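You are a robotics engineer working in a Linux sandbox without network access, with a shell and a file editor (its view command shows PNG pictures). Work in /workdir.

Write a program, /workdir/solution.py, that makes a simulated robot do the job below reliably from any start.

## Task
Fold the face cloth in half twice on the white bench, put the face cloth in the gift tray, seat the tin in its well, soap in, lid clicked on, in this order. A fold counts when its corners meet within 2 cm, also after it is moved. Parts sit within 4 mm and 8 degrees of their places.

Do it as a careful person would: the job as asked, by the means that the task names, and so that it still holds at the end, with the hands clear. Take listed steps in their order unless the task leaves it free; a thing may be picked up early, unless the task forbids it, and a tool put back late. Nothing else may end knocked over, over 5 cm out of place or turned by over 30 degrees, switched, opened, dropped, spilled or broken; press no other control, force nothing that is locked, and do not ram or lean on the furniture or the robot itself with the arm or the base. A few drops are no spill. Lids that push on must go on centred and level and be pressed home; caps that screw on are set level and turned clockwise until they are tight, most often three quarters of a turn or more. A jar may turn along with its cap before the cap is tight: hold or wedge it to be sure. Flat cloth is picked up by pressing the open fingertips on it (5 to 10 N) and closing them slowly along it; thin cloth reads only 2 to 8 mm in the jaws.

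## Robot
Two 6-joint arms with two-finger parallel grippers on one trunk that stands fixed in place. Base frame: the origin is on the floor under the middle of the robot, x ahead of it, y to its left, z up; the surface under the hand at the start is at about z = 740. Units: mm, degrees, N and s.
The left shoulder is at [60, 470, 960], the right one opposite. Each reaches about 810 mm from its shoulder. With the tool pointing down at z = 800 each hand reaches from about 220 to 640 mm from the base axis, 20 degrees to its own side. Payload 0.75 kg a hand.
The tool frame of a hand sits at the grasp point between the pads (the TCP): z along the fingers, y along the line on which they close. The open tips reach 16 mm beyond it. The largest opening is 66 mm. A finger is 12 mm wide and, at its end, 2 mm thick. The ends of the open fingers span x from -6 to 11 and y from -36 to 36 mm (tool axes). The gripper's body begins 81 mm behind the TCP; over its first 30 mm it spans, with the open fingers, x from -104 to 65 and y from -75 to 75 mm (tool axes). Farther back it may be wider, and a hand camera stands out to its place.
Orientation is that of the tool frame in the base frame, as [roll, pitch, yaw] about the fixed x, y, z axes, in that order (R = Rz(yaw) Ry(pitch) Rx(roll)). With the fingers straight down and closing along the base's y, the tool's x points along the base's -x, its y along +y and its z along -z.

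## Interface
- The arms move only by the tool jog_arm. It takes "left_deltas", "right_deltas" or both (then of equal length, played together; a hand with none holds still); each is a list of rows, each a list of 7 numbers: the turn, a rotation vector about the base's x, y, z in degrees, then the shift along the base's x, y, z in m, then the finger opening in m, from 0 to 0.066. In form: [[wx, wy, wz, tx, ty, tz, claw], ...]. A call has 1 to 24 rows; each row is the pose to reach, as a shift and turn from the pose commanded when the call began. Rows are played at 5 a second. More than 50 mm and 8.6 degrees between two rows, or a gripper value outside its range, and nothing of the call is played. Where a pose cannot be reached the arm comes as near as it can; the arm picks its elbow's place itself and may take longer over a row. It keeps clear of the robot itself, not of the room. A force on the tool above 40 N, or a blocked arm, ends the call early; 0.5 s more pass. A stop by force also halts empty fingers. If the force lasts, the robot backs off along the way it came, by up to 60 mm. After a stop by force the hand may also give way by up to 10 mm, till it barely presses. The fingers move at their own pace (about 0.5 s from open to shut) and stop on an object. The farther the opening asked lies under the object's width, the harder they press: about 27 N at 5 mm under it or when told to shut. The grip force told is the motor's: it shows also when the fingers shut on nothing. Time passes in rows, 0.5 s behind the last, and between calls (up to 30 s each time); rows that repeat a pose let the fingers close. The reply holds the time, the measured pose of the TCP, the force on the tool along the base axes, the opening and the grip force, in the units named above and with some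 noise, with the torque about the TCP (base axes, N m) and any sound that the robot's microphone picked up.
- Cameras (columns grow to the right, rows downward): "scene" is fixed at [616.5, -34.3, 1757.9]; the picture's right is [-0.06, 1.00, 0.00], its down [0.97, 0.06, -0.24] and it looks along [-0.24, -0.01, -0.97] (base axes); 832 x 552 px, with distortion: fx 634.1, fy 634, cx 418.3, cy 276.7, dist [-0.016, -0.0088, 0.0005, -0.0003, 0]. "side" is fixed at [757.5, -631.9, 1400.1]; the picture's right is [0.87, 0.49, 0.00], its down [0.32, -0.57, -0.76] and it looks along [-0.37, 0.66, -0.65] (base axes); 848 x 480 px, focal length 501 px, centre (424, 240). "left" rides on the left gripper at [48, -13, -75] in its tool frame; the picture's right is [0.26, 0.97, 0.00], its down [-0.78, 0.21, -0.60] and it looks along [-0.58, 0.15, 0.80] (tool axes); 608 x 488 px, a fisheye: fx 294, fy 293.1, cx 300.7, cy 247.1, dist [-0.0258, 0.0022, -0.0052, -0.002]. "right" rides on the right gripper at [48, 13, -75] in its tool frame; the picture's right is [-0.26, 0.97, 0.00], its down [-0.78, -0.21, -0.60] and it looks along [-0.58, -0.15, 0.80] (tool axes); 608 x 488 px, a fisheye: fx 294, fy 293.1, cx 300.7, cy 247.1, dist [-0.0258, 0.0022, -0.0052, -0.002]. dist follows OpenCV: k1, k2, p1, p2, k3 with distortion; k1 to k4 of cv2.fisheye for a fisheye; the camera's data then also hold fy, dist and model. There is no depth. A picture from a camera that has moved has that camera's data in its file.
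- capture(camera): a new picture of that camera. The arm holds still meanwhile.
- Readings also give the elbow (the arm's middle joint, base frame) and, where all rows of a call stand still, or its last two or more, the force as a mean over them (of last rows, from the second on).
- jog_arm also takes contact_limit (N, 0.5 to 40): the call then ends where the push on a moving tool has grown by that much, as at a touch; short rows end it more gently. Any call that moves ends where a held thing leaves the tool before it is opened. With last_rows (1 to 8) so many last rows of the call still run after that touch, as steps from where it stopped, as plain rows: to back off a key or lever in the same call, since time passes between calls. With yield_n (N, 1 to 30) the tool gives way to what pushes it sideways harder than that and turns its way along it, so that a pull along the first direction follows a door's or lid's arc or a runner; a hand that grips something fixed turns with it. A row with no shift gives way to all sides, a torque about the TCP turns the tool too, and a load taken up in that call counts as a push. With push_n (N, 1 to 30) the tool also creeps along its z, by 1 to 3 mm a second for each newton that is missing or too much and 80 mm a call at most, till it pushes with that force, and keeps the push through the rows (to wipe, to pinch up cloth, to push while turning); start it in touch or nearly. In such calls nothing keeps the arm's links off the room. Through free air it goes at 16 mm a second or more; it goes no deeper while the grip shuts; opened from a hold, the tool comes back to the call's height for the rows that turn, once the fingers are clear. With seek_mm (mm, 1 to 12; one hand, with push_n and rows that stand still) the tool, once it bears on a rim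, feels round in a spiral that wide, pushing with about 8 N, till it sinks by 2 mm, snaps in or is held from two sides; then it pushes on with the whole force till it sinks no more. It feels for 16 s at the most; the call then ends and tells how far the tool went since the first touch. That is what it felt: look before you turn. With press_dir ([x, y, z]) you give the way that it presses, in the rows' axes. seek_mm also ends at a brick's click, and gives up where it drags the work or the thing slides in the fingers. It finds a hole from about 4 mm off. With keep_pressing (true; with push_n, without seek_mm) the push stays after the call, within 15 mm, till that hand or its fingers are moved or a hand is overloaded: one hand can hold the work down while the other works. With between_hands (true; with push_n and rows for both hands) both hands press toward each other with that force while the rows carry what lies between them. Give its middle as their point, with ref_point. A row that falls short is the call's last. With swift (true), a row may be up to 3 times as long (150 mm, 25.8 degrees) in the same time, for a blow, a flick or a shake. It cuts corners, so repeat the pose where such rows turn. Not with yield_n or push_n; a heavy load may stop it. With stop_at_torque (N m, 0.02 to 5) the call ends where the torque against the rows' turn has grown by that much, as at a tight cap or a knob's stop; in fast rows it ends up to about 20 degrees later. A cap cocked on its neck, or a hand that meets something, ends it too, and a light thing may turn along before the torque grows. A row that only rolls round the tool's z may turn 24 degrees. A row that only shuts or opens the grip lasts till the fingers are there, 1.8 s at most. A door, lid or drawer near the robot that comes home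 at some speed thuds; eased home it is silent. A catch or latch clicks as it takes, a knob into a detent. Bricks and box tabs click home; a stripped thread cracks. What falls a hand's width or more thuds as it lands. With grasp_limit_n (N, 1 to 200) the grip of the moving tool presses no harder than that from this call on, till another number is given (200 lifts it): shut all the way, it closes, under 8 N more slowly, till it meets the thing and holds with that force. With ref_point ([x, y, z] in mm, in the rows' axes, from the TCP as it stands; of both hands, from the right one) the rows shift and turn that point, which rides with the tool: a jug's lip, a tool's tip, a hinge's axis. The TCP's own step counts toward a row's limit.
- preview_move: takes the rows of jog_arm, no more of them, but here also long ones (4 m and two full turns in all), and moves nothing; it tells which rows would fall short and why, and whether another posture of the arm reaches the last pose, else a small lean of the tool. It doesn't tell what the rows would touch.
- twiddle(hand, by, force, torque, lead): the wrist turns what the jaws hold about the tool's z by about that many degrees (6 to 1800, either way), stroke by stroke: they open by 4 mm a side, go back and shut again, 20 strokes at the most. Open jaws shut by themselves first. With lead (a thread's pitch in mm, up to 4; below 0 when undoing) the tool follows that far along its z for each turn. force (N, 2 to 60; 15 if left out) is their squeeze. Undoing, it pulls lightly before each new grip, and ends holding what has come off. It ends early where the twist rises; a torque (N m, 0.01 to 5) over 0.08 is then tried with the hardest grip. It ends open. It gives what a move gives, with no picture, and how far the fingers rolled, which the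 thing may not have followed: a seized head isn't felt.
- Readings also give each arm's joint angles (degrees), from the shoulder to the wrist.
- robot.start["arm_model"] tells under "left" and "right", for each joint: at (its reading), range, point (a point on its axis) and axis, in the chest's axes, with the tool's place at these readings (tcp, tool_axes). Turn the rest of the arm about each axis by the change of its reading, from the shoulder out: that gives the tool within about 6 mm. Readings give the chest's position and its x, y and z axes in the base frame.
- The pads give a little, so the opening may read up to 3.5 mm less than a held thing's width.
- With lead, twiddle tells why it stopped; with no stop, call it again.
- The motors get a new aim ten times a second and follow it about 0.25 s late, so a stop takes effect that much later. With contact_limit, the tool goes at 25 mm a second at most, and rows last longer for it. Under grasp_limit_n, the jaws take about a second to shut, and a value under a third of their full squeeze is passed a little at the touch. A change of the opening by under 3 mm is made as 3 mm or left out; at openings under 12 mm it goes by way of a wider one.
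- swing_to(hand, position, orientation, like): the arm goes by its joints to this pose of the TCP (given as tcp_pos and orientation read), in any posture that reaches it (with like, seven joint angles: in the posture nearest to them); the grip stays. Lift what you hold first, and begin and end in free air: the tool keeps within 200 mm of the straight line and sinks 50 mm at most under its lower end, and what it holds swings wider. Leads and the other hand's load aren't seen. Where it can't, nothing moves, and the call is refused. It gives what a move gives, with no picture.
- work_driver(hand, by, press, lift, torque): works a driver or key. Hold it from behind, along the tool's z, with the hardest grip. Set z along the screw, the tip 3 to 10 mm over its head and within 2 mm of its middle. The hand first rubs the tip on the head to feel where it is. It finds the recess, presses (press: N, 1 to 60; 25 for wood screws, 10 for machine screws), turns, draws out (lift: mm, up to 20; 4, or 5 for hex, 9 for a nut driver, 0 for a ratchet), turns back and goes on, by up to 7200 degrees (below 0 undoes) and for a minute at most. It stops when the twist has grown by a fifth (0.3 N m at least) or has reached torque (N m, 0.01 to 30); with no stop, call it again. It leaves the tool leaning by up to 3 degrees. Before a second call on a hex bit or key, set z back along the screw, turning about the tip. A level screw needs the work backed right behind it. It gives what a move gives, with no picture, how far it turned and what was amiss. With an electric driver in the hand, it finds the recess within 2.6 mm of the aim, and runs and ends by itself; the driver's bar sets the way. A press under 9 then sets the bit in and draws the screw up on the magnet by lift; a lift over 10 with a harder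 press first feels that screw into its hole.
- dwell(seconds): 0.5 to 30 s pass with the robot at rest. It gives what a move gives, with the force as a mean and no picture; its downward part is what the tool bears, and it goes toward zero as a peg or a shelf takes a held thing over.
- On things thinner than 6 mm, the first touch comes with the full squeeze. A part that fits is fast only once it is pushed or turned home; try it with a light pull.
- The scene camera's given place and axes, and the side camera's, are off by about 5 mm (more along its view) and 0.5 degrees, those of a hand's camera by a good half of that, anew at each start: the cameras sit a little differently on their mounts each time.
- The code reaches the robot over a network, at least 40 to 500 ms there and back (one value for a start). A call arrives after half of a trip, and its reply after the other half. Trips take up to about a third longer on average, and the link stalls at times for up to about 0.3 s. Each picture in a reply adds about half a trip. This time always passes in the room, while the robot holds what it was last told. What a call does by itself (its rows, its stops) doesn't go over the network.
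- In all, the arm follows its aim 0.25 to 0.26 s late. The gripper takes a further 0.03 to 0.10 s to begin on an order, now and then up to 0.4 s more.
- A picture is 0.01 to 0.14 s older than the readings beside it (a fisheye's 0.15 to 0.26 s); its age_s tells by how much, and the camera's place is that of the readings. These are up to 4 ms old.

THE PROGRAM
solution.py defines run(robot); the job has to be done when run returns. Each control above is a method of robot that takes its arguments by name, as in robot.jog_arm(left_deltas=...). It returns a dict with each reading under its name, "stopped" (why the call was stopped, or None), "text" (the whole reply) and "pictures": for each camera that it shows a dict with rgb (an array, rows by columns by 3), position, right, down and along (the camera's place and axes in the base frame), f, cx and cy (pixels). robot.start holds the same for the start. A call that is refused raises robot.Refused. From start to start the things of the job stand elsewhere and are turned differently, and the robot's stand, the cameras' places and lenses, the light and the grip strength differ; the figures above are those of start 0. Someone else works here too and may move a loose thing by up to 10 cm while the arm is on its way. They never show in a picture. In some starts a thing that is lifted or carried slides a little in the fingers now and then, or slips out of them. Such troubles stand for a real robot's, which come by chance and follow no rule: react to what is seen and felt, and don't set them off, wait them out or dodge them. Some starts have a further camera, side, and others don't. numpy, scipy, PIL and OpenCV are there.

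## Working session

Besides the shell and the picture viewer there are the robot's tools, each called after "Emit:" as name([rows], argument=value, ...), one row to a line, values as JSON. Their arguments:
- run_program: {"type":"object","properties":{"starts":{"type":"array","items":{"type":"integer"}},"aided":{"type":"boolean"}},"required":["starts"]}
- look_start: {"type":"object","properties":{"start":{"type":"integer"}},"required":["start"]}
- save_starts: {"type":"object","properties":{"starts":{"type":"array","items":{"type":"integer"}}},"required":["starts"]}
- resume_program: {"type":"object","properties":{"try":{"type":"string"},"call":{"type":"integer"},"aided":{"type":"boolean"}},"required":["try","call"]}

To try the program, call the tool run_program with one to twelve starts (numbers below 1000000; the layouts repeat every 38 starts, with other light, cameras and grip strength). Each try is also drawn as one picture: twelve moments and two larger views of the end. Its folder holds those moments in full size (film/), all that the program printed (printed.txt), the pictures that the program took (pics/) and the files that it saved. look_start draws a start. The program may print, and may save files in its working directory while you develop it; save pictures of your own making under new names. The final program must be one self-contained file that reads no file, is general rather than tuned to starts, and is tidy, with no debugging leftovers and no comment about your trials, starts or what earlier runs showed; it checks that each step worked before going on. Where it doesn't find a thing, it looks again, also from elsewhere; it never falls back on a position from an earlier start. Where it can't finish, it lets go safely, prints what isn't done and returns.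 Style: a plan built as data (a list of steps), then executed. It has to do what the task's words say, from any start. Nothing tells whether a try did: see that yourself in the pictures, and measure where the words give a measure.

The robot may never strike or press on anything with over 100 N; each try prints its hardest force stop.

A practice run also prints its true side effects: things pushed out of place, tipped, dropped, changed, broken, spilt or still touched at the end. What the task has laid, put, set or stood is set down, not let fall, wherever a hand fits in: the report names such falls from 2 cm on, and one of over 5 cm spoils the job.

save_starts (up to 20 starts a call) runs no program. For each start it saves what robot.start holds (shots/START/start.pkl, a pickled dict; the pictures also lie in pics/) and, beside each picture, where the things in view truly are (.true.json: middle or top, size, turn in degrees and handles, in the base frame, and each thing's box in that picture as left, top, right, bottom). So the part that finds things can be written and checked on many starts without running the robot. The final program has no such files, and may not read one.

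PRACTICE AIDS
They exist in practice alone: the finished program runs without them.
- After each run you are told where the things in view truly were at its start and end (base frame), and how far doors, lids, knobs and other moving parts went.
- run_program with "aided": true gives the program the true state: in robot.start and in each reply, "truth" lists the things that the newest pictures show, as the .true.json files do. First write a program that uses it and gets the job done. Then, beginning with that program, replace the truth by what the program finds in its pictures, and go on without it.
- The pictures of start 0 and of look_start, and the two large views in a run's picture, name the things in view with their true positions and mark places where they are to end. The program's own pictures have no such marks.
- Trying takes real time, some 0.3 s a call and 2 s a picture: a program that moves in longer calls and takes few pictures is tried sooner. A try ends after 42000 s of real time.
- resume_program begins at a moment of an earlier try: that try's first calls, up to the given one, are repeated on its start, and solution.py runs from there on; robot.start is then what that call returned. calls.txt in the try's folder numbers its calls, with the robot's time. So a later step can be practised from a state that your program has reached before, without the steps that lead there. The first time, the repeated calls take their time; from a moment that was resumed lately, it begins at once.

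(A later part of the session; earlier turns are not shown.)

```bash
cd /workdir; cat src/a_base.py src/b_view.py
```

```text
"""Folds a face cloth twice, lays it in a gift tray and packs a soap tin beside it.

Lengths are in mm, angles in degrees and forces in N. A pose is a 4 x 4 matrix.
The world frame is the base frame, with its height tied to the bench top.
"""
import copy
from collections import namedtuple

import cv2
import numpy as np

BENCH = 740.0
WORK_AREA = (170.0, 930.0, -620.0, 640.0)   # x from, x to, y from, y to
UP = np.array([0.0, 0.0, 1.0])
HANDS = ("left", "right")
SIDE = {"left": 1, "right": -1}
EDGE_SLOPE = 0.008                          # least change per pixel that counts as an edge

OPEN = 66.0
FINGERTIPS = (5.5, 0.0, 16.0)               # in the tool frame
WRIST = (0.0, 0.0, -200.0)
REACH = 584.0                               # from shoulder to wrist
PLAY = np.array([0.2, 0.58, 0.44, 0.07, 0.09, 0.12])   # by how much each joint trails its command

# The tray in its own frame: x runs toward the end with the well.
TRAY_HALF = (151.0, 111.0)
TRAY_WALL, TRAY_HEIGHT, TRAY_FLOOR = 6.0, 28.0, 5.0
DIVIDER_X, BLOCK_HEIGHT = 70.0, 15.0
WELL_X, WELL_RADIUS = 112.0, 26.6
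COMPARTMENT_X = -37.5
TIN_BORE = 24.7                             # radius
LID_RING = (18.0, 22.0)                     # radii of the gold ring on the lid


class Trouble(Exception):
    """A step did not go as meant and has to be begun anew."""


# ---------------------------------------------------------------- geometry

def unit(vector):
    vector = np.asarray(vector, float)
    return vector / np.linalg.norm(vector, axis=-1, keepdims=True)


def heading(azimuth):
    return np.array([np.cos(np.radians(azimuth)), np.sin(np.radians(azimuth)), 0.0])


def azimuth_of(vector):
    return float(np.degrees(np.arctan2(vector[1], vector[0])))


def wrapped(angle):
    return (angle + 180.0) % 360.0 - 180.0


def level(point, height):
    return np.array([point[0], point[1], height], float)


def turn(vector):
    return cv2.Rodrigues(np.radians(np.asarray(vector, float)))[0]


def turn_vector(rotation):
    skew = (rotation - rotation.T)[[2, 0, 1], [1, 2, 0]] / 2
    sine = np.linalg.norm(skew)
    return skew * np.degrees(np.arctan2(sine, (np.trace(rotation) - 1) / 2)) / max(sine, 1e-12)


def frame(position=(0, 0, 0), rotation=np.eye(3)):
    pose = np.eye(4)
    pose[:3, :3], pose[:3, 3] = rotation, position
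    return pose


def inverse(pose):
    return frame(-pose[:3, 3] @ pose[:3, :3], pose[:3, :3].T)


def place(pose, points):
    return np.asarray(points, float) @ pose[:3, :3].T + pose[:3, 3]


def nudged(pose, step, pivot=None):
    """The pose shifted by step[:3] and turned by step[3:] about the pivot or its own origin."""
    pivot, rotation = pose[:3, 3] if pivot is None else pivot, turn(step[3:])
    return frame(pivot + rotation @ (pose[:3, 3] - pivot) + step[:3], rotation @ pose[:3, :3])


def moved(pose, shift):
    return frame(pose[:3, 3] + shift, pose[:3, :3])


def step_between(start, end):
    return np.r_[end[:3, 3] - start[:3, 3], turn_vector(end[:3, :3] @ start[:3, :3].T)]


def solve(misfit, guess, spread, scale, rounds=4):
    """Robust least squares for unknowns that are expected within spread of zero."""
    x, spread = np.array(guess, float), np.asarray(spread, float)
    for _ in range(rounds):
        error = misfit(x)
        slopes = np.array([(misfit(x + dx) - error) / 1e-3 for dx in np.eye(len(x)) * 1e-3])
        weighted = slopes / (1 + (error / scale) ** 2)
        x -= np.linalg.solve(weighted @ slopes.T + np.diag(spread ** -2.0), weighted @ error + x / spread ** 2)
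    return x


# ---------------------------------------------------------------- pictures

def stated_pose(picture):
    u, _, v = np.linalg.svd(np.array([picture["right"], picture["down"], picture["along"]], float).T)
    return frame(picture["position"], u @ v)


def sample(image, pixels):
    """Image values at fractional pixels, given as an array of rows x columns x 2."""
    return cv2.remap(image, pixels.astype(np.float32), None, cv2.INTER_LINEAR, borderMode=cv2.BORDER_CONSTANT)


class Chart:
    """A grid on a level plane, for looking at a picture as from straight above."""

    def __init__(self, height, cell, area=WORK_AREA):
        self.cell, self.origin = cell, np.array([area[0], area[2], height])
        x, y = np.meshgrid(np.arange(area[0], area[1], cell), np.arange(area[2], area[3], cell))
        self.points = np.dstack([x, y, np.full_like(x, height)]).astype(float)

    @classmethod
    def around(cls, point, radius, cell):
        return cls(point[2], cell, (point[0] - radius, point[0] + radius, point[1] - radius, point[1] + radius))

    def world(self, cells):
        cells = np.asarray(cells, float)
        return self.origin + self.cell * np.concatenate([cells, 0 * cells[..., :1]], -1)


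class View:
    """A picture, its lens and the pose of the camera that took it."""

    def __init__(self, picture, pose):
        self.pose = pose
        self.focal = np.array([picture["f"], picture.get("fy", picture["f"])], float)
        self.centre = np.array([picture["cx"], picture["cy"]], float)
        self.fisheye = picture.get("model") == "fisheye"
        self.dist = np.array(picture.get("dist", [0.0] * 5), float)
        self.rgb = cv2.GaussianBlur(np.asarray(picture["rgb"], np.float32)[..., :3], (0, 0), 0.7)
        self.clear = np.zeros(self.rgb.shape[:2], np.uint8)
        self.clear[2:-2, 2:-2] = 1
        if self.fisheye:
            rows, columns = np.indices(self.clear.shape)
            self.clear[np.hypot(columns - self.centre[0], rows - self.centre[1]) > self.focal[0]] = 0
        red, green, blue = np.moveaxis((self.rgb + 6) / self.bench_colour(), 2, 0)
        self.warm = (red - blue) / (red + blue)
        self.teal = (green - red) / (green + red)
        self.yellow = (green - blue) / (green + blue)
        self.light = (red + green + blue) / 3
        self.tone = np.sqrt(np.dstack([red, green, blue]))
        self.brown, self.gold, self.green = red - blue, green - blue, green - red
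        self.shade = np.sqrt(self.light)
        self.dim = np.minimum(self.rgb.max(2), 110) / 400

    def bench_colour(self):
        colours = sample(self.rgb, self.project(Chart(BENCH, 8.0).points)).reshape(-1, 3)
        colours = colours[colours.min(1) > 0.6 * colours.max(1)]
        if len(colours) < 50:
            return np.full(3, 180.0, np.float32)
        brightness = colours.sum(1)
        return np.median(colours[brightness >= np.median(brightness)], 0) + 6

    def posed(self, pose):
        view = copy.copy(self)
        view.pose = pose
        return view

    def project(self, points):
        x, y, z = np.moveaxis((np.asarray(points, float) - self.pose[:3, 3]) @ self.pose[:3, :3], -1, 0)
        k = self.dist
        if self.fisheye:
            radius = np.hypot(x, y) + 1e-9
            angle = np.minimum(np.arctan2(radius, z), 1.4)
            a = angle ** 2
            gain = angle * (1 + a * (k[0] + a * (k[1] + a * (k[2] + a * k[3])))) / radius
            x, y = x * gain, y * gain
        else:
            x, y = x / np.maximum(z, 1.0), y / np.maximum(z, 1.0)
            a = x * x + y * y
            b = np.minimum(a, 1.5)
            gain = 1 + b * (k[0] + b * (k[1] + b * k[4]))
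            x, y = (x * gain + 2 * k[2] * x * y + k[3] * (a + 2 * x * x),
                    y * gain + 2 * k[3] * x * y + k[2] * (a + 2 * y * y))
        return np.stack([x, y], -1) * self.focal + self.centre

    def hide(self, corners):
        """Marks what the convex body with these corners covers."""
        pixels = self.project(corners[:, None] + np.linspace(0, 1, 3)[:, None, None, None] * (corners - corners[:, None]))
        cv2.fillConvexPoly(self.clear, cv2.convexHull(pixels.reshape(-1, 2).round().astype(np.int32)), 0)

    def at(self, image, points):
        pixels = self.project(points)
        return sample(image, pixels) if pixels.ndim == 3 else sample(image, pixels.reshape(1, -1, 2))[0]

    def sees(self, points):
        return self.at(self.clear, points) > 0

    def across(self, edge, offsets):
        """Pixels and normals of an edge, and the picture's slope at these offsets from it."""
        pixels = self.project(edge.points)
        along = unit(self.project(edge.points + 0.1 * edge.tangents) - pixels + 1e-12)
        normals = along[:, ::-1] * [-1, 1]
        section = pixels[:, None] + normals[:, None] * offsets[:, None]
        profile = np.mean([sample(getattr(self, edge.channel), section + along[:, None] * k) for k in (-1.5, 0, 1.5)], 0)
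        slope = np.gradient(profile, offsets, axis=1)
        if slope.ndim == 3:
            return pixels, normals, np.linalg.norm(slope, axis=2)
        return pixels, normals, edge.sign * slope if edge.sign else np.abs(slope)

    def match(self, edge, reach):
        """For each point of an edge, the strongest slope within reach: its pixel, normal and whether there is one."""
        offsets = np.arange(-reach - 1, reach + 1.1, 0.5)
        pixels, normals, slope = self.across(edge, offsets)
        inner = slope[:, 1:-1]
        peaks = inner * (inner >= slope[:, :-2]) * (inner >= slope[:, 2:])
        best = 1 + np.argmax(peaks * (1 - 0.6 * (offsets[1:-1] / (reach + 1)) ** 2), 1)
        before, top, after = (slope[np.arange(len(best)), best + k] for k in (-1, 0, 1))
        offset = offsets[best] + 0.25 * np.clip((before - after) / np.minimum(before - 2 * top + after, -1e-9), -1, 1)
        found = pixels + normals * offset[:, None]
        good = (top > EDGE_SLOPE) & (top >= np.maximum(before, after)) & (np.abs(offset) < reach)
        return found, normals, good & (sample(self.clear, found[None])[0] > 0)


# An edge shows in one channel of a view, as a rise (sign 1) or fall (-1) toward its right, or either way (0).
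Edge = namedtuple("Edge", "points tangents channel sign")
Fit = namedtuple("Fit", "pose support seen")


def line(start, end, count, channel="tone", sign=0):
    start, end = np.array(start, float), np.array(end, float)
    return Edge(np.linspace(start, end, count), np.tile(unit(end - start), (count, 1)), channel, sign)


def circle(radius, height, channel="tone", sign=0, centre=(0, 0), count=48):
    angles = np.arange(count) * 2 * np.pi / count
    out = np.stack([np.cos(angles), np.sin(angles), 0 * angles], 1)
    return Edge(out * radius + [*centre, height], np.cross(UP, out), channel, sign)


def posed_edges(view, shape, pose):
    """The shape's edges that show in the view, each in the shape's frame and in the world."""
    return [(edge, edge._replace(points=place(pose, edge.points), tangents=edge.tangents @ pose[:3, :3].T))
            for edge in shape(place(inverse(pose), view.pose[:3, 3]))]


def scan_shape(view, shape, guess, spread, start):
    """Tries many steps from the guess, and returns the one that lays the shape on the most edges."""
    offsets, rows, motions = np.arange(-60.0, 61.0), [], []
    for edge, posed in posed_edges(view, shape, nudged(guess, start)):
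        pixels, normals, slope = view.across(posed, offsets)
        free = sample(view.clear, pixels[:, None] + normals[:, None] * offsets[:, None])
        rows.append(np.maximum(slope, 0) / (np.abs(slope) + 2 * EDGE_SLOPE) * free)
        motions.append([((view.project(place(nudged(guess, start + dx), edge.points)) - pixels) * normals).sum(1) / 0.01
                        for dx in np.eye(6) * 0.01])
    table, motion = np.vstack(rows).astype(np.float32), np.hstack(motions)
    random = np.random.default_rng(0)
    steps = random.normal(size=(6000, 6)) * spread
    for blur, scatter in ((2.0, 0.3), (1.5, 0.15), (1.0, 0.07), (0.7, 0.0)):
        columns = np.clip(np.rint((steps - start) @ motion).astype(int) + 60, 0, 120)
        score = cv2.GaussianBlur(table, (13, 1), blur)[np.arange(len(table)), columns].mean(1)
        best = steps[np.argsort(0.004 * ((steps / spread) ** 2).sum(1) - score)[:60]]
        steps = np.repeat(best, 60, 0) + random.normal(size=(3600, 6)) * spread * scatter
    return best[0]


def fit_shape(views, shape, guess, spread, reaches, pivot=None, start=(0,) * 6):
    """Moves a shape's edges onto those in the views, searching less widely each round.

    shape(eye) lists the edges that show from an eye in the shape's frame. In the result, support is
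    the share of the points in sight that lie on an edge, and seen is the share that is in sight.
    """
    x = np.array(start, float)
    for reach in reaches:
        pose, matches, in_sight, total = nudged(guess, x, pivot), [], 0, 0
        for view in views:
            parts = []
            for edge, posed in posed_edges(view, shape, pose):
                found, normals, good = view.match(posed, reach)
                visible = view.sees(posed.points)
                parts.append(np.hstack([edge.points, found, normals])[good & visible])
                in_sight, total = in_sight + visible.sum(), total + len(visible)
            matches.append((view, *np.hsplit(np.vstack(parts), [3, 5])))

        def misfit(step):
            trial = nudged(guess, step, pivot)
            return np.concatenate([((view.project(place(trial, points)) - found) * normals).sum(1)
                                   for view, points, found, normals in matches])

        x = solve(misfit, x, spread, max(reach / 5, 0.6), rounds=3)
    return Fit(nudged(guess, x, pivot), np.sum(np.abs(misfit(x)) < 0.8) / max(in_sight, 1), in_sight / total)


# ---------------------------------------------------------------- the fingers

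def finger_edges(_eye):
    """The outline of the fully open fingers as a hand camera sees it, in the tool frame."""
    outline = (((14.61, 13.85, -14), (9.12, 1.72, 13.6), 20), ((6.67, -0.2, 16), (0.26, -0.2, 16), 5),
               ((-1.99, 0, 13.6), (-14.09, 3.07, -24), 24))
    return [line(*(np.add([start, end], [0, OPEN / 2, 0]) * [1, side, 1]), count, "dim", side)
            for side in (-1, 1) for start, end, count in outline]


def finger_bodies(opening):
    """Corners of convex bodies that hold the fingers and their knuckles, in the tool frame."""
    blade = [(10, -1.2, 17), (-2.5, -1.2, 17), (10, 2, 17), (-2.5, 2, 17), (22, -1.2, -45), (-24, 3, -45),
             (23, 30, -45), (-24, 30, -45)]
    knuckle = [(21, -1.2, -29), (21, 26, -29), (-24, 3, -45), (-24, 40, -40), (24, -1.2, -70), (24, 45, -70),
               (-40, 3, -70), (-40, 60, -70)]
    return [(np.array(body) + [0, opening / 2, 0]) * [1, side, 1] for body in (blade, knuckle) for side in (-1, 1)]


# ---------------------------------------------------------------- the tray

def tray_outline(eye):
    """The edges between tray and bench, anticlockwise."""
    x, y = TRAY_HALF
    right, left = (0 if side * eye[1] > y else TRAY_HEIGHT for side in (-1, 1))
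    closed, low = 0 if eye[0] < -x else TRAY_HEIGHT, 0 if eye[0] > x else BLOCK_HEIGHT
    sides = (((5 - x, -y, right), (x - 5, -y, right), 48), ((x, 12 - y, low), (x, y - 12, low), 34),
             ((x - 5, y, left), (5 - x, y, left), 48), ((-x, y - 5, closed), (-x, 5 - y, closed), 34))
    return [line(*side, "brown", -1) for side in sides]


def tray_edges(eye):
    x, y, top = TRAY_HALF[0] - TRAY_WALL, TRAY_HALF[1] - TRAY_WALL, TRAY_HEIGHT
    edges = tray_outline(eye) + [circle(WELL_RADIUS, BLOCK_HEIGHT, centre=(WELL_X, 0))]
    edges += [line((at, 5 - y, top), (at, y - 5, top), 30) for at in (-x, DIVIDER_X, DIVIDER_X + TRAY_WALL)]
    for side in (-y, y):
        edges += [line((5 - x, side, top), (DIVIDER_X - 5, side, top), 30), line((82, side, top), (x, side, top), 10)]
    return edges


def search_tray(view, yaws):
    """The place and turn of the wooden rectangle that has bare bench round it."""
    chart = Chart(BENCH + TRAY_HEIGHT / 2, 5.0)
    wood = (view.warm > 0.17) & (view.yellow < 0.33)
    evidence = np.where(wood, 1.0, np.where(view.light > 0.5, -1.0, 0.0)).astype(np.float32) * view.clear
    evidence = view.at(evidence, chart.points)
    grid = Chart.around(np.zeros(3), 220, chart.cell).points
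    best = (0.3, None)
    for yaw in yaws:
        beyond = (np.abs(grid @ turn(UP * yaw))[..., :2] - TRAY_HALF).max(2)
        kernel = np.select([beyond < -40, beyond < 0, beyond < 25], [0.3, 1.0, -1.0]).astype(np.float32)
        score = cv2.filter2D(evidence, -1, kernel / np.abs(kernel).sum(), borderType=cv2.BORDER_CONSTANT)
        _, peak, _, cell = cv2.minMaxLoc(score)
        if peak > best[0]:
            best = (peak, frame(level(chart.world(cell), BENCH), turn(UP * yaw)))
    return best[1]


def fit_tray(views, guess, spread, pivot=None):
    outline = fit_shape(views, tray_outline, guess, spread, (20, 12, 6, 4), pivot)
    start = step_between(*(pose @ frame(place(inverse(guess), guess[:3, 3] if pivot is None else pivot))
                           for pose in (guess, outline.pose)))
    return fit_shape(views, tray_edges, guess, spread, (4, 3, 2), pivot, start)


def find_tray(view, spread, yaw=None):
    """The tray's pose from one view, or None. yaw is its turn where that is roughly known."""
    rough = search_tray(view, range(0, 180, 4) if yaw is None else yaw + np.arange(-32, 33, 4))
    if rough is None:
        return None
    flips = (0, 180) if yaw is None else (0,)
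    fit = max((fit_tray([view], rough @ frame(rotation=turn(UP * flip)), spread) for flip in flips),
              key=lambda each: each.support)
    return fit if fit.support > 0.55 and fit.seen > 0.4 else None
```

```bash
cd /workdir; cat src/c_parts.py src/d_cloth.py
```

```text
# ---------------------------------------------------------------- the round parts

def drum_outline(eye, radius, height, rounding, channel, sign):
    """The silhouette of an upright drum with rounded edges whose top centre is the origin."""
    ring = circle(radius - rounding, 0, channel, sign)
    out, sight = unit(ring.points), unit(eye - ring.points + UP * height / 2)
    facing = (out * sight).sum(1, keepdims=True)
    normals = unit(out * np.abs(sight[:, 2:]) - UP * facing)
    points = ring.points - UP * np.where(facing > 0, height - rounding, rounding) + rounding * normals
    edges = [ring._replace(points=points)]
    if np.hypot(*eye[:2]) > 1.5 * radius:
        for side in (-1, 1):
            foot = radius * heading(azimuth_of(eye) + side * np.degrees(np.arccos(radius / np.hypot(*eye[:2]))))
            edges.append(line(*[foot - UP * rounding, foot - UP * (height - rounding)][::-side], 5, channel, sign))
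    return edges


def tin_edges(eye):
    return [circle(TIN_BORE, 0, "shade", 1, count=72)] + drum_outline(eye, TIN.radius, TIN.height, 0.3, "tone", 0)


def soap_edges(eye):
    return drum_outline(eye, SOAP.radius, SOAP.height, 3.0, "gold", -1)


def lid_edges(eye):
    ring = [circle(LID_RING[0], 0, "gold", 1), circle(LID_RING[1], 0, "gold", -1)]
    return ring + drum_outline(eye, LID.radius, LID.height, 0.5, "tone", 0)


def band(cell, inner, outer):
    """A kernel that averages over a ring, and the outward direction in each of its cells."""
    x, y = np.meshgrid(*[np.arange(-int(40 / cell), int(40 / cell) + 1) * cell] * 2)
    ring = ((np.hypot(x, y) >= inner) & (np.hypot(x, y) <= outer)).astype(np.float32)
    return ring / ring.sum(), np.arctan2(y, x).astype(np.float32)


def ring_mean(image, cell, inner, outer):
    return cv2.filter2D(image.astype(np.float32), -1, band(cell, inner, outer)[0])


def soap_evidence(view, chart):
    gold = np.clip((view.at(view.yellow * view.clear, chart.points) - 0.19) / 0.07, 0, 1)
    return ring_mean(gold, chart.cell, 0, 18) - ring_mean(gold, chart.cell, 28, 36)


def lid_evidence(view, chart):
    gold = np.clip(view.at(view.yellow * view.clear, chart.points) / 0.12, 0, 1)
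    inside = ring_mean(gold, chart.cell, 0, 13) + ring_mean(view.at(view.light, chart.points) < 0.4, chart.cell, 0, 22)
    return 1.3 * (ring_mean(gold, chart.cell, 17.5, 22) - inside - 0.5 * ring_mean(gold, chart.cell, 25, 27))


def tin_evidence(view, chart):
    shade, clear = view.at(view.shade, chart.points), cv2.erode(view.at(view.clear, chart.points), np.ones((5, 5)))
    slope_y, slope_x = np.gradient(cv2.GaussianBlur(shade, (0, 0), 0.8), chart.cell)
    size = (slope_x ** 2 + slope_y ** 2 + 0.006 ** 2) / np.maximum(clear, 1e-6)
    kernel, outward = band(chart.cell, TIN.radius - 3, TIN.radius + 1)
    round_edge = (cv2.filter2D(((slope_x ** 2 - slope_y ** 2) / size).astype(np.float32), -1, kernel * np.cos(2 * outward))
                  + cv2.filter2D((2 * slope_x * slope_y / size).astype(np.float32), -1, kernel * np.sin(2 * outward)))
    not_metal = (view.at(view.yellow, chart.points) > 0.08) | (view.at(view.teal, chart.points) > 0.2) | (shade < 0.55)
    return 1.3 * round_edge - 2 * ring_mean(not_metal, chart.cell, 0, 22)


# A part's frame lies at the middle of its top. depth is how far below that the fingertips take it.
Part = namedtuple("Part", "name radius height depth squeeze evidence edges")
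TIN = Part("tin", 26.0, 28.0, 13.0, 14.0, tin_evidence, tin_edges)
SOAP = Part("soap", 22.0, 24.0, 11.0, 10.0, soap_evidence, soap_edges)
LID = Part("lid", 28.0, 13.0, 9.5, 18.0, lid_evidence, lid_edges)


def spots(view, part, chart, most=3):
    """The likeliest places of a part's top, best first."""
    evidence, found = part.evidence(view, chart), []
    while len(found) < most:
        _, peak, _, cell = cv2.minMaxLoc(evidence)
        if peak < 0.25:
            break
        found.append(chart.world(cell))
        cv2.circle(evidence, cell, int(12 / chart.cell), 0, -1)
    return found


def fit_part(view, part, guess, spread):
    step = np.zeros(6)
    for _ in range(2):
        step = scan_shape(view, part.edges, guess, np.asarray(spread, float), step)
    return fit_shape([view], part.edges, guess, spread, (3, 2, 2), start=step)


def find_part(view, part, near, radius):
    """The best fit of a part that stands about upright within radius of a point, or None."""
    fits = [fit_part(view, part, frame(spot), [3, 3, 2.5, 7, 7, 0.01])
            for spot in spots(view, part, Chart.around(near, radius + 40, 1.0))]
    fit = max((each for each in fits if each.seen > 0.6), key=lambda each: each.support, default=None)
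    return fit if fit and fit.support > 0.5 else None


def tilt_of(pose):
    return float(np.degrees(np.arccos(np.clip(pose[2, 2], -1, 1))))


# ---------------------------------------------------------------- the cloth and the bench

def cloth_mask(view, points):
    """Which of the points the cloth covers in the view."""
    teal, green = (view.at(image, points) for image in (view.teal, view.green))
    sure = (teal > 0.2) & view.sees(points)
    if sure.sum() < 50:
        return np.zeros_like(sure)
    return ((teal > 0.8 * np.median(teal[sure])) | (green > 0.5 * np.median(green[sure]))) & view.sees(points)


def cloth_outline(view, height=3.0):
    """Points round the largest teal patch, anticlockwise and about 1 mm apart, or None."""
    chart = Chart(BENCH + height, 1.0)
    patch = cv2.morphologyEx(cloth_mask(view, chart.points).astype(np.uint8), cv2.MORPH_OPEN, np.ones((3, 3)))
    contour = max(cv2.findContours(patch, cv2.RETR_EXTERNAL, cv2.CHAIN_APPROX_NONE)[0], key=cv2.contourArea, default=None)
    return chart.world(contour[::-1, 0]) if contour is not None and cv2.contourArea(contour) > 3000 else None


def cloth_end(view, point, outward, lanes):
    """How far beyond the point the cloth ends, on lines that lie these distances to its left. None where that is hidden."""
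    along = np.arange(-50.0, 60.0, 0.5)
    points = point + np.cross(UP, outward) * np.asarray(lanes, float)[:, None, None] + outward * along[:, None]
    cloth, bare = cloth_mask(view, points), view.sees(points) & (view.at(view.light, points) > 0.45)
    last = len(along) - 1 - np.argmax(cloth[:, ::-1], 1)
    ends = [along[k] for lane, k in enumerate(last) if 4 < k < len(along) - 12 and cloth[lane, k - 4] and bare[lane, k + 10]]
    return float(np.median(ends)) if len(ends) >= 3 else None


def outline_edge(outline, stride=8):
    tangents = unit(np.roll(outline, -4, 0) - np.roll(outline, 4, 0) + 1e-9)
    return Edge(outline[::stride], tangents[::stride], "green", -1)


def area_of(outline):
    return cv2.contourArea(outline[:, :2].astype(np.float32))


def corners_of(outline, azimuth=None):
    """The near left, near right, far right and far left corner of an outline that is about square to the azimuth."""
    if azimuth is None:
        azimuth = (cv2.minAreaRect(outline[:, :2].astype(np.float32))[2] + 45) % 90 - 45
    corners = []
    for diagonal in (135, -135, -45, 45):
        index = np.argmax(outline @ heading(azimuth + diagonal))
        sides = [cv2.fitLine(outline[(index + way * np.arange(8, 40)) % len(outline), :2].astype(np.float32),
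                             cv2.DIST_HUBER, 0, 0.01, 0.01).ravel() for way in (-1, 1)]
        normals = np.array([[-side[1], side[0]] for side in sides], float)
        crossing = np.linalg.lstsq(normals, [normal @ side[2:] for normal, side in zip(normals, sides)], rcond=None)[0]
        sharp = np.linalg.norm(crossing - outline[index, :2]) < 10
        corners.append(level(crossing, outline[index, 2]) if sharp else outline[index])
    return np.array(corners)


def bench_edges(view, inside):
    """The x of the bench's near edge and the y of its right edge, given points that lie on the bench."""
    chart = Chart(BENCH, 2.0)
    light, seen = view.at(view.light, chart.points), view.sees(chart.points)
    found = []
    for axis in (0, 1):
        places = chart.points[0, :, 0] if axis == 0 else chart.points[:, 0, 1]
        before, after = (np.roll(light, shift, 1 - axis) for shift in (1, -1))
        rise = np.clip(after - before - 0.02, 0, 0.15) * np.roll(seen, 5, 1 - axis) * (np.roll(light, -4, 1 - axis) > 0.6)
        length = rise.sum(axis) / 0.15 * chart.cell * (places < inside[:, axis].min() - 3) * (places > places[5])
        found.append(places[np.argmax(length)] if length.max() > 100 else inside[:, axis].min())
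    return found


def clutter(view):
    """Points of the bench plane that are covered by something other than the cloth."""
    chart = Chart(BENCH, 3.0)
    light, yellow, teal = (view.at(image, chart.points) for image in (view.light, view.yellow, view.teal))
    near_cloth = cv2.dilate((teal > 0.1).astype(np.uint8), np.ones((7, 7))) > 0
    covered = ((light < 0.58) | (yellow > 0.08)) & ~near_cloth & view.sees(chart.points)
    return chart.points[cv2.morphologyEx(covered.astype(np.uint8), cv2.MORPH_OPEN, np.ones((2, 2))) > 0]
```

```bash
cd /workdir; cat src/e_arm.py src/f_cal.py src/g_fold.py
```

```text
# ---------------------------------------------------------------- the arms

def tool_pose(target, azimuth, lean=0.0, roll=0.0, point=(0, 0, 0)):
    """Puts a point of the tool frame on the target, with the hand facing the azimuth.

    lean swings the fingertips forward about the line on which they close, roll swings them to the left.
    """
    rotation = turn(UP * azimuth) @ turn([roll, 0, 0]) @ turn([0, -lean, 0]) @ np.diag([-1.0, 1.0, -1.0])
    return frame(target - rotation @ np.asarray(point, float), rotation)


def waypoints(start, goals, step, swing):
    """Poses of each hand in equally many even steps from start through the goals."""
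    poses = {hand: [] for hand in goals}
    for ends in zip(*goals.values()):
        ends = dict(zip(goals, ends))
        gaps = {hand: step_between(start[hand], ends[hand]) for hand in goals}
        count = int(max(max(np.linalg.norm(gap[:3]) / step, np.linalg.norm(gap[3:]) / swing) for gap in gaps.values())) + 1
        for hand in goals:
            poses[hand] += [nudged(start[hand], gaps[hand] * (k + 1) / count) for k in range(count)]
        start = ends
    return poses


class Arm:
    """An arm's joints, with what is learnt about where its tool and camera truly are."""

    def __init__(self, hand, start):
        model = start["arm_model"][hand]
        chest = frame(start["chest position"], np.array(start["chest axes"], float).T)
        self.hand = hand
        self.moving = [i for i, axis in enumerate(model["axis"]) if np.any(axis)]
        self.rest = np.array(model["at"], float)[self.moving]
        self.limits = np.array(model["range"], float)[self.moving]
        self.points = place(chest, model["point"])[self.moving]
        self.axes = unit(np.array(model["axis"], float)[self.moving]) @ chest[:3, :3].T
        u, _, v = np.linalg.svd(np.array(model["tool_axes"], float).T)
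        self.rest_pose = chest @ frame(model["tcp"], u @ v)
        self.shoulder = self.points[1]
        self.offsets, self.shift, self.lead = np.zeros(6), np.zeros(3), np.zeros(6)
        self.read(start)
        self.opening = float(np.clip(self.width, 0, OPEN))
        self.stated_mount = self.mount = inverse(self.forward(self.joints)[0]) @ stated_pose(start["pictures"][hand])

    def read(self, reply):
        self.joints = np.array(reply[self.hand + "_joint angles"], float)[self.moving]
        self.width = float(reply[self.hand + "_grip_width"])
        self.force = np.array(reply[self.hand + "_force"], float)
        roll, pitch, yaw = reply[self.hand + "_orientation"]
        stated = frame(reply[self.hand + "_tcp_pos"], turn([0, 0, yaw]) @ turn([0, pitch, 0]) @ turn([roll, 0, 0]))
        self.joints = self.backward(stated, self.joints)

    def forward(self, joints):
        """The tool pose by the arm's model, and its change per degree of each joint."""
        chain, axes, points = np.eye(4), [], []
        for axis, point, angle in zip(self.axes, self.points, joints - self.rest):
            axes.append(chain[:3, :3] @ axis)
            points.append(place(chain, point))
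            rotation = turn(axis * angle)
            chain = chain @ frame(point - rotation @ point, rotation)
        pose = chain @ self.rest_pose
        return pose, np.hstack([np.radians(np.cross(axes, pose[:3, 3] - points)), axes]).T

    def backward(self, pose, joints):
        for _ in range(25):
            reached, slopes = self.forward(joints)
            gap = step_between(reached, pose)
            if np.abs(gap).max() < 0.005:
                break
            joints = joints + np.clip(np.linalg.solve(slopes.T @ slopes + 1e-3 * np.eye(6), slopes.T @ gap), -15, 15)
        return joints

    def true_pose(self, joints):
        return moved(self.forward(joints + self.offsets)[0], self.shift)

    @property
    def pose(self):
        return self.true_pose(self.joints)

    def reaches(self, pose, spare=0.0):
        return np.linalg.norm(place(pose, WRIST) - self.shoulder) <= REACH - spare

    def toward(self, point):
        return azimuth_of(point - self.shoulder)

    def least_lean(self, poses_at, least=0, most=45):
        """The smallest lean at which all the poses that poses_at(lean) lists are within reach."""
        for lean in range(least, most + 1):
            if all(self.reaches(pose) for pose in poses_at(lean)):
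                return lean
        raise Trouble("out of the %s hand's reach" % self.hand)

    def commands(self, poses):
        """For each true pose: the command that leads every joint by its play, the joints and that lead."""
        joints, lead, plan = self.joints, self.lead, []
        for pose in poses:
            goal = self.backward(moved(pose, -self.shift), joints + self.offsets) - self.offsets
            joints, lead = goal, np.clip(lead + 12 * (goal - joints), -PLAY, PLAY)
            plan.append((self.forward(joints + lead)[0], joints, lead))
        return plan


class Rig:
    """The robot, moved and seen through in the true world frame."""

    def __init__(self, robot):
        self.robot = robot
        self.arms = {hand: Arm(hand, robot.start) for hand in HANDS}
        self.left, self.right = self.arms["left"], self.arms["right"]
        self.fixed = {name: stated_pose(picture) for name, picture in robot.start["pictures"].items() if name not in HANDS}

    def jog(self, rows, **options):
        try:
            reply = self.robot.jog_arm(**{hand + "_deltas": rows[hand] for hand in rows}, **options)
        except self.robot.Refused as refusal:
            raise Trouble("move refused: %s" % refusal)
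        for arm in self.arms.values():
            arm.read(reply)
        for hand in rows:
            self.arms[hand].opening = rows[hand][-1][6] * 1000
        return reply

    def follow(self, goals, step=34.0, opening=None, hold=0, **options):
        """Takes the hands through their lists of poses. Only a move with a contact limit may end early."""
        poses = waypoints({hand: self.arms[hand].pose for hand in goals}, goals, step, 6.5)
        count = len(next(iter(poses.values())))
        plans = {hand: self.arms[hand].commands(poses[hand]) for hand in goals}
        before = {hand: self.arms[hand].forward(self.arms[hand].joints + self.arms[hand].lead)[0] for hand in goals}
        commands = waypoints(before, {hand: [entry[0] for entry in plans[hand]] for hand in goals}, 49.0, 8.4)
        for hand in goals:
            commands[hand] += commands[hand][-1:] * hold
        total = len(next(iter(commands.values())))
        for first in range(0, total, 24):
            rows = {}
            for hand in goals:
                claw = (self.arms[hand].opening if opening is None else opening) / 1000
                steps = [step_between(before[hand], pose) for pose in commands[hand][first:first + 24]]
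                rows[hand] = [[*map(float, gap[3:]), *map(float, gap[:3] / 1000), float(claw)] for gap in steps]
                before[hand] = commands[hand][first:first + 24][-1]
            reply = self.jog(rows, **options)
            if reply["stopped"]:
                break
        for hand in goals:
            _, joints, lead = plans[hand][count - 1]
            arm = self.arms[hand]
            arm.lead = np.clip(lead + (0 if reply["stopped"] else joints - arm.joints), -PLAY, PLAY)
        if reply["stopped"] and "contact_limit" not in options:
            raise Trouble("move stopped: %s" % reply["stopped"])
        return reply

    def go(self, goals, within=3.0, tries=5, **options):
        """Follows the poses, then corrects until the hands are that close to the last ones."""
        self.follow(goals, **options)
        for _ in range(tries):
            off = {hand: poses[-1:] for hand, poses in goals.items() if self.distance(hand, poses[-1]) > within}
            if not off:
                return
            self.follow(off, hold=1)

    def distance(self, hand, pose):
        gap = step_between(self.arms[hand].pose, pose)
        return max(np.linalg.norm(gap[:3]), np.linalg.norm(gap[3:]))

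    def grip(self, hands, opening, rows=2, **options):
        return self.jog({hand: [[0.0] * 6 + [opening / 1000]] * rows for hand in hands}, **options)

    def look(self, camera, mask=True):
        picture = self.robot.capture(camera=camera)["pictures"][camera]
        if camera not in HANDS:
            return View(picture, self.fixed[camera])
        arm = self.arms[camera]
        arm.joints = arm.backward(stated_pose(picture) @ inverse(arm.stated_mount), arm.joints)
        view = View(picture, arm.pose @ arm.mount)
        for body in finger_bodies(arm.width) if mask else ():
            view.hide(place(arm.pose, body))
        return view


# ---------------------------------------------------------------- getting ready

class Job:
    """The robot and what is known about the work so far."""

    def __init__(self, robot):
        self.rig = Rig(robot)
        self.tray = None

    def park(self, hands=HANDS):
        """Lifts the hands and takes them out to their own sides, clear of the work and of the cameras' view."""
        goals = {}
        for hand in hands:
            arm = self.rig.arms[hand]
            rest = tool_pose(level(arm.shoulder + [280, SIDE[hand] * 10, 0], BENCH + 230), 0)
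            lifted = moved(arm.pose, UP * max(0, BENCH + 130 - arm.pose[2, 3]))
            while not arm.reaches(lifted):
                lifted = moved(lifted, -5 * heading(arm.toward(lifted[:3, 3])))
            if self.rig.distance(hand, rest) > 25:
                goals[hand] = [lifted, rest]
        if goals:
            self.rig.follow(goals, step=44, hold=1)

    def aim(self, hand, target, distance, swing=0.0, lean=10):
        """A pose within reach whose camera has the target in the free part of its picture."""
        arm = self.rig.arms[hand]
        for extra in range(0, 300, 20):
            for angle in range(lean, 51, 2):
                pose = tool_pose(target, arm.toward(target) + swing, angle,
                                 point=(30 - 0.22 * (distance + extra + 75), 0, distance + extra))
                if arm.reaches(pose, 8):
                    return pose
        raise Trouble("no view within reach")

    def survey_cloth(self, height=3.0):
        self.park()
        self.scene = self.rig.look("scene")
        outline = cloth_outline(self.scene, height)
        if outline is None:
            raise Trouble("the cloth was not found")
        return outline


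def sight(job, hand, target, locate):
    """Views a landmark from three sides. Returns the joints and its pose in the camera's frame for each.

    The fingers in these pictures show how the camera sits on the hand.
    """
    rig, arm = job.rig, job.rig.arms[hand]
    views = []
    for swing, lean, distance in ((0, 20, 200), (25, 30, 230), (-25, 14, 220)):
        rig.follow({hand: [job.aim(hand, target, distance, swing, lean)]}, step=44, opening=OPEN, hold=2)
        views.append((rig.look(hand, mask=False), arm.joints))
    job.park([hand])
    fingers = fit_shape([view.posed(arm.stated_mount) for view, _ in views], finger_edges, np.eye(4),
                        [2.5] * 3 + [0.2] * 3, (28, 20, 12, 8, 5, 3, 2), arm.stated_mount[:3, 3])
    if fingers.support < 0.6:
        raise Trouble("the %s fingers were not recognised" % hand)
    arm.mount = inverse(fingers.pose) @ arm.stated_mount
    sightings = []
    for view, joints in views:
        view.pose = arm.true_pose(joints) @ arm.mount
        for body in finger_bodies(OPEN):
            view.hide(place(arm.true_pose(joints), body))
        fit = locate(view)
        if fit and fit.support > 0.55 and fit.seen > 0.4:
            sightings.append((joints, inverse(view.pose) @ fit.pose))
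    if len(sightings) < 2:
        raise Trouble("the %s hand did not see its landmark" % hand)
    return sightings


def adjust(arm, sightings, landmark, freedom):
    """Learns the arm's errors from sightings of a landmark on the bench, and returns where that truly lies."""
    mount = arm.mount

    def located(x):
        return nudged(landmark, np.array([x[0], x[1], 0, 0, 0, x[2]]))

    def misfit(x):
        arm.offsets, arm.shift, arm.mount = x[3:9], x[9:12], nudged(mount, x[12:])
        gaps = [step_between(arm.true_pose(joints) @ arm.mount @ seen, located(x)) for joints, seen in sightings]
        return (np.array(gaps) / [0.7, 0.7, 0.7, 0.2, 0.2, 0.2]).ravel()

    spread = freedom + [0.5, 0.4, 0.4, 2, 2, 2] + [3] * 3 + [0.4] * 3 + [0.2] * 3
    x = np.zeros(len(spread))
    for scale in (100, 10, 2):
        x = solve(misfit, x, spread, scale, rounds=3)
    if np.abs(misfit(x)).max() > 8:
        arm.offsets, arm.shift = np.zeros(6), np.zeros(3)
        raise Trouble("the %s hand's views do not agree" % arm.hand)
    return located(x)


def calibrate_left(job):
    """Learns how the left arm and the scene camera are off, with the tray as their common landmark."""
    rig = job.rig
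    job.park()
    rough = find_tray(rig.look("scene"), [15, 15, 8, 0.5, 0.5, 5])
    if not rough:
        raise Trouble("the tray was not found")
    yaw = azimuth_of(rough.pose[:3, 0])
    guess = frame(level(rough.pose[:3, 3], BENCH), turn(UP * yaw))
    sightings = sight(job, "left", guess[:3, 3], lambda view: find_tray(view, [20, 20, 15, 3, 3, 5], yaw))
    job.tray = adjust(rig.left, sightings, guess, [8, 8, 1])
    scene = rig.look("scene")
    fit = fit_tray([scene], job.tray, [5, 5, 8, 0.5, 0.5, 0.5], scene.pose[:3, 3])
    if fit.support < 0.55:
        raise Trouble("the tray has moved")
    rig.fixed["scene"] = job.tray @ inverse(fit.pose) @ scene.pose


def calibrate_right(job):
    """Learns how the right arm is off, with the cloth as the landmark."""
    outline = job.survey_cloth()
    landmark = frame(outline.mean(0))
    edges = [outline_edge(outline - outline.mean(0))]
    sightings = sight(job, "right", landmark[:3, 3], lambda view: fit_shape(
        [view], lambda _eye: edges, landmark, [20, 20, 15, 3, 3, 5], (45, 30, 15, 8, 4, 3, 2)))
    adjust(job.rig.right, sightings, landmark, [1, 1, 0.2])


# ---------------------------------------------------------------- folding

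P = dict(op1=40, out1=10, roll1=3, back1=30, low1=14, rel1=26, sweep1=5, side1=7, op2=50, out2=8, roll2=6, gx2=68, back2=38, shift2=-6, wide1=0, turn3=0, low2=22, rel2=30, sweep2=5,
         op3=66, out3=5, gx3=32, roll3=14, end3=28, high=1.0, push3=8)
LAYER = 4.5
ARC = ((136, 94), (96, 87), (60, 68), (32, 41), (12, 16), (0, 0))   # how far short of its goal and above it a hem travels


def edge_point(outline, point, outward):
    """Where the outline ends in that direction, on the line through the point."""
    band = outline[np.abs((outline - point) @ np.cross(UP, outward)) < 6]
    return level(point + outward * np.max((band - point) @ outward), BENCH) if len(band) else level(point, BENCH)


def reaching(arm, point, azimuth, least=0, roll=0.0):
    """The most upright pose within reach that has the fingertips on the point."""
    def pose(lean):
        return tool_pose(point, azimuth, lean, roll, FINGERTIPS)
    return pose(arm.least_lean(lambda lean: [pose(lean)], least))


def pinch(job, grips, opening, layers, push=6):
    """Lowers the open fingers onto the cloth, presses and closes them along it."""
    rig = job.rig
    rig.go({hand: [moved(pose, UP * (LAYER * layers + 16) - 4 * heading(rig.arms[hand].toward(pose[:3, 3])))]
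            for hand, pose in grips.items()}, within=2, opening=opening, hold=1)
    for hand, pose in grips.items():
        arm, press = rig.arms[hand], dict(push_n=push, press_dir=[0, 0, -1])
        rig.follow({hand: [moved(arm.pose, UP * (pose[2, 3] + layers - arm.pose[2, 3]))]}, step=6)
        for _ in range(4):
            height = arm.pose[2, 3]
            rig.grip([hand], opening, 3, **press)
            if height - arm.pose[2, 3] < 2 and arm.force[2] > push - 1:
                break
        rig.jog({hand: [[0.0] * 6 + [share * opening / 1000] for share in (1, 0.8, 0.6, 0.4, 0)]}, grasp_limit_n=200, **press)


def fold_away(job):
    """The first fold: both hands take the near corners, draw the cloth within reach and lay them on the far ones."""
    rig = job.rig
    outline = job.survey_cloth()
    corners = corners_of(outline)
    near_edge, right_edge = bench_edges(job.scene, outline)
    things = clutter(job.scene)
    things = things[(np.abs(things[:, 0] - near_edge - 130) < 110) & (things[:, 1] > outline[:, 1].mean())]
    left_limit = max(min(20, things[:, 1].min(initial=1e3) - 30), right_edge + 320)
    far_limit = max(near_edge + 190, 460)
    azimuth = azimuth_of(corners[0] - corners[1]) - 90
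    ahead, grips = heading(azimuth), {}
    for hand, corner in zip(HANDS, corners):
        point = edge_point(outline, corner - SIDE[hand] * heading(azimuth + 90) * 20, -ahead) + ahead * (P["op1"] / 2 - P["out1"])
        grips[hand] = reaching(rig.arms[hand], point, azimuth - 90 * SIDE[hand], 10, SIDE[hand] * P["roll1"])
    rig.follow({hand: [moved(grips[hand], UP * 110)] for hand in HANDS}, opening=P["op1"])
    pinch(job, grips, P["op1"], 1)
    rig.follow({hand: [moved(grips[hand], UP * 45)] for hand in HANDS}, step=15)
    probe(job, "lift1")
    span = np.linalg.norm(corners[0] - corners[1]) - 40 + P["wide1"]

    def hem(middle, azimuth):
        return {hand: reaching(rig.arms[hand], middle + SIDE[hand] * heading(azimuth + 90) * span / 2,
                               azimuth - 90 * SIDE[hand], 10) for hand in HANDS}

    def both(stations):
        return {hand: [station[hand] for station in stations] for hand in HANDS}

    start_x = max(near_edge - 10, min(corners[:2, 0].mean(), far_limit - 290))
    rig.follow(both([hem(np.array([start_x, left_limit - 151, BENCH + 30]), 0),
                     hem(np.array([far_limit - 226, left_limit - 151, BENCH + 125]), 0)]), step=20, hold=1)
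    far = corners_of(cloth_outline(rig.look("scene")), 0)[2:]
    azimuth = azimuth_of(far[1] - far[0]) - 90
    ahead = heading(azimuth)
    goal = level(far.mean(0), BENCH + P["low1"]) - ahead * P["back1"] + heading(azimuth + 90) * P["side1"]
    probe(job, "drag", far)
    arc = [hem(goal - ahead * back + UP * height * P["high"], azimuth) for back, height in ARC]
    rig.go(both(arc), within=3, step=20, hold=1)
    slid = dict.fromkeys(HANDS, 0.0)
    for _ in range(4):
        ends = {hand: cloth_end(rig.look(hand), corner, ahead, -SIDE[hand] * np.arange(4, 30, 2)) or 0.0
                for hand, corner in zip(HANDS, far[::-1])}
        note("ends", ends)
        if max(ends[hand] - slid[hand] for hand in HANDS) < 4:
            break
        slid = {hand: max(ends[hand], slid[hand]) for hand in HANDS}
        rig.go({hand: [moved(station[hand], ahead * slid[hand]) for station in arc[-2:]] for hand in HANDS}, within=3, step=15, hold=1)
    probe(job, "down1", slid)
    rig.grip(HANDS, P["rel1"])
    rig.follow({hand: [moved(arc[-1][hand], ahead * (slid[hand] + P["sweep1"]) + UP * 25), arc[-4][hand]] for hand in HANDS}, step=20)


def fold_across(job):
    """The second fold: the right hand takes the middle of the right edge and lays it on the left one."""
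    rig, arm = job.rig, job.rig.right
    outline = job.survey_cloth(6.0)
    corners = corners_of(outline)
    probe(job, "fold1", corners)
    across = unit(corners[3] - corners[2])
    azimuth = azimuth_of(across) - 90
    ahead = heading(azimuth)
    point = edge_point(outline, corners[2] - ahead * P["gx2"], -across) + across * (P["op2"] / 2 - P["out2"])
    goal = edge_point(outline, corners[3] - ahead * P["gx2"], across) - across * P["back2"] + ahead * P["shift2"] + UP * P["low2"]
    grip = reaching(arm, point, azimuth, 0, P["roll2"])
    rig.follow({"right": [moved(grip, UP * 90)]}, opening=P["op2"])
    pinch(job, {"right": grip}, P["op2"], 2, 7)
    rig.follow({"right": [moved(grip, UP * 40)]}, step=15)
    probe(job, "lift2")
    arc = [reaching(arm, goal - across * back + UP * height * P["high"], azimuth) for back, height in ((225, 40), (185, 75)) + ARC]
    rig.go({"right": arc}, within=2.5, step=20, hold=1)
    probe(job, "down2", {"right": arc[-1]})
    rig.grip(["right"], P["rel2"])
    rig.follow({"right": [reaching(arm, goal + across * P["sweep2"] + UP * 25, azimuth),
                          reaching(arm, goal + UP * 90 - across * 40, azimuth)]}, step=20)


def carry_cloth(job):
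    """The left hand takes all layers at the open side and lays the cloth into the tray's compartment."""
    rig, arm = job.rig, job.rig.left
    outline = job.survey_cloth(10.0)
    corners = corners_of(outline)
    probe(job, "squared", corners)
    azimuth = azimuth_of(corners[3] - corners[0])
    ahead, across = heading(azimuth), heading(azimuth + 90)
    half = P["op3"] / 2 * np.array([np.cos(np.radians(P["roll3"])), np.sin(np.radians(P["roll3"]))])
    point = edge_point(outline, corners[3] - ahead * P["gx3"], across) - across * (half[0] - P["out3"]) + UP * half[1]
    offset = (point - corners.mean(0)) @ ahead
    yaw = azimuth_of(job.tray[:3, 0]) + 90 + P["turn3"]
    middle = place(job.tray, (COMPARTMENT_X, 0, 0))
    stations = [(point, azimuth), (point + UP * 60 - across * 10, azimuth), (point + UP * 175 - across * 10, azimuth)]
    stations += [(middle + heading(yaw) * offset + heading(yaw + 90) * (P["end3"] - back) + UP * height, yaw)
                 for back, height in ((85, 185), (70, 130), (45, 90), (20, 55), (5, 30), (0, 20))]
    lean = arm.least_lean(lambda lean: [tool_pose(*stations[end], lean, -P["roll3"], FINGERTIPS) for end in (0, -1)])
    grip, *path = [reaching(arm, *station, lean, -P["roll3"]) for station in stations]
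    rig.follow({"left": [moved(grip, UP * 90)]}, opening=P["op3"])
    pinch(job, {"left": grip}, P["op3"], 4, P["push3"])
    probe(job, "pinch3")
    rig.follow({"left": path[:2]}, step=15)
    probe(job, "lift3")
    rig.follow({"left": path[2:3]}, step=22, hold=1)
    probe(job, "over3")
    rig.follow({"left": path[3:]}, step=15, hold=1)
    probe(job, "down3")
    rig.grip(["left"], 40)
    rig.follow({"left": [moved(path[-1], UP * 30 + heading(yaw + 90) * 10), moved(path[-1], UP * 100)]}, step=20)
    job.park()
    probe(job, "carried")
```

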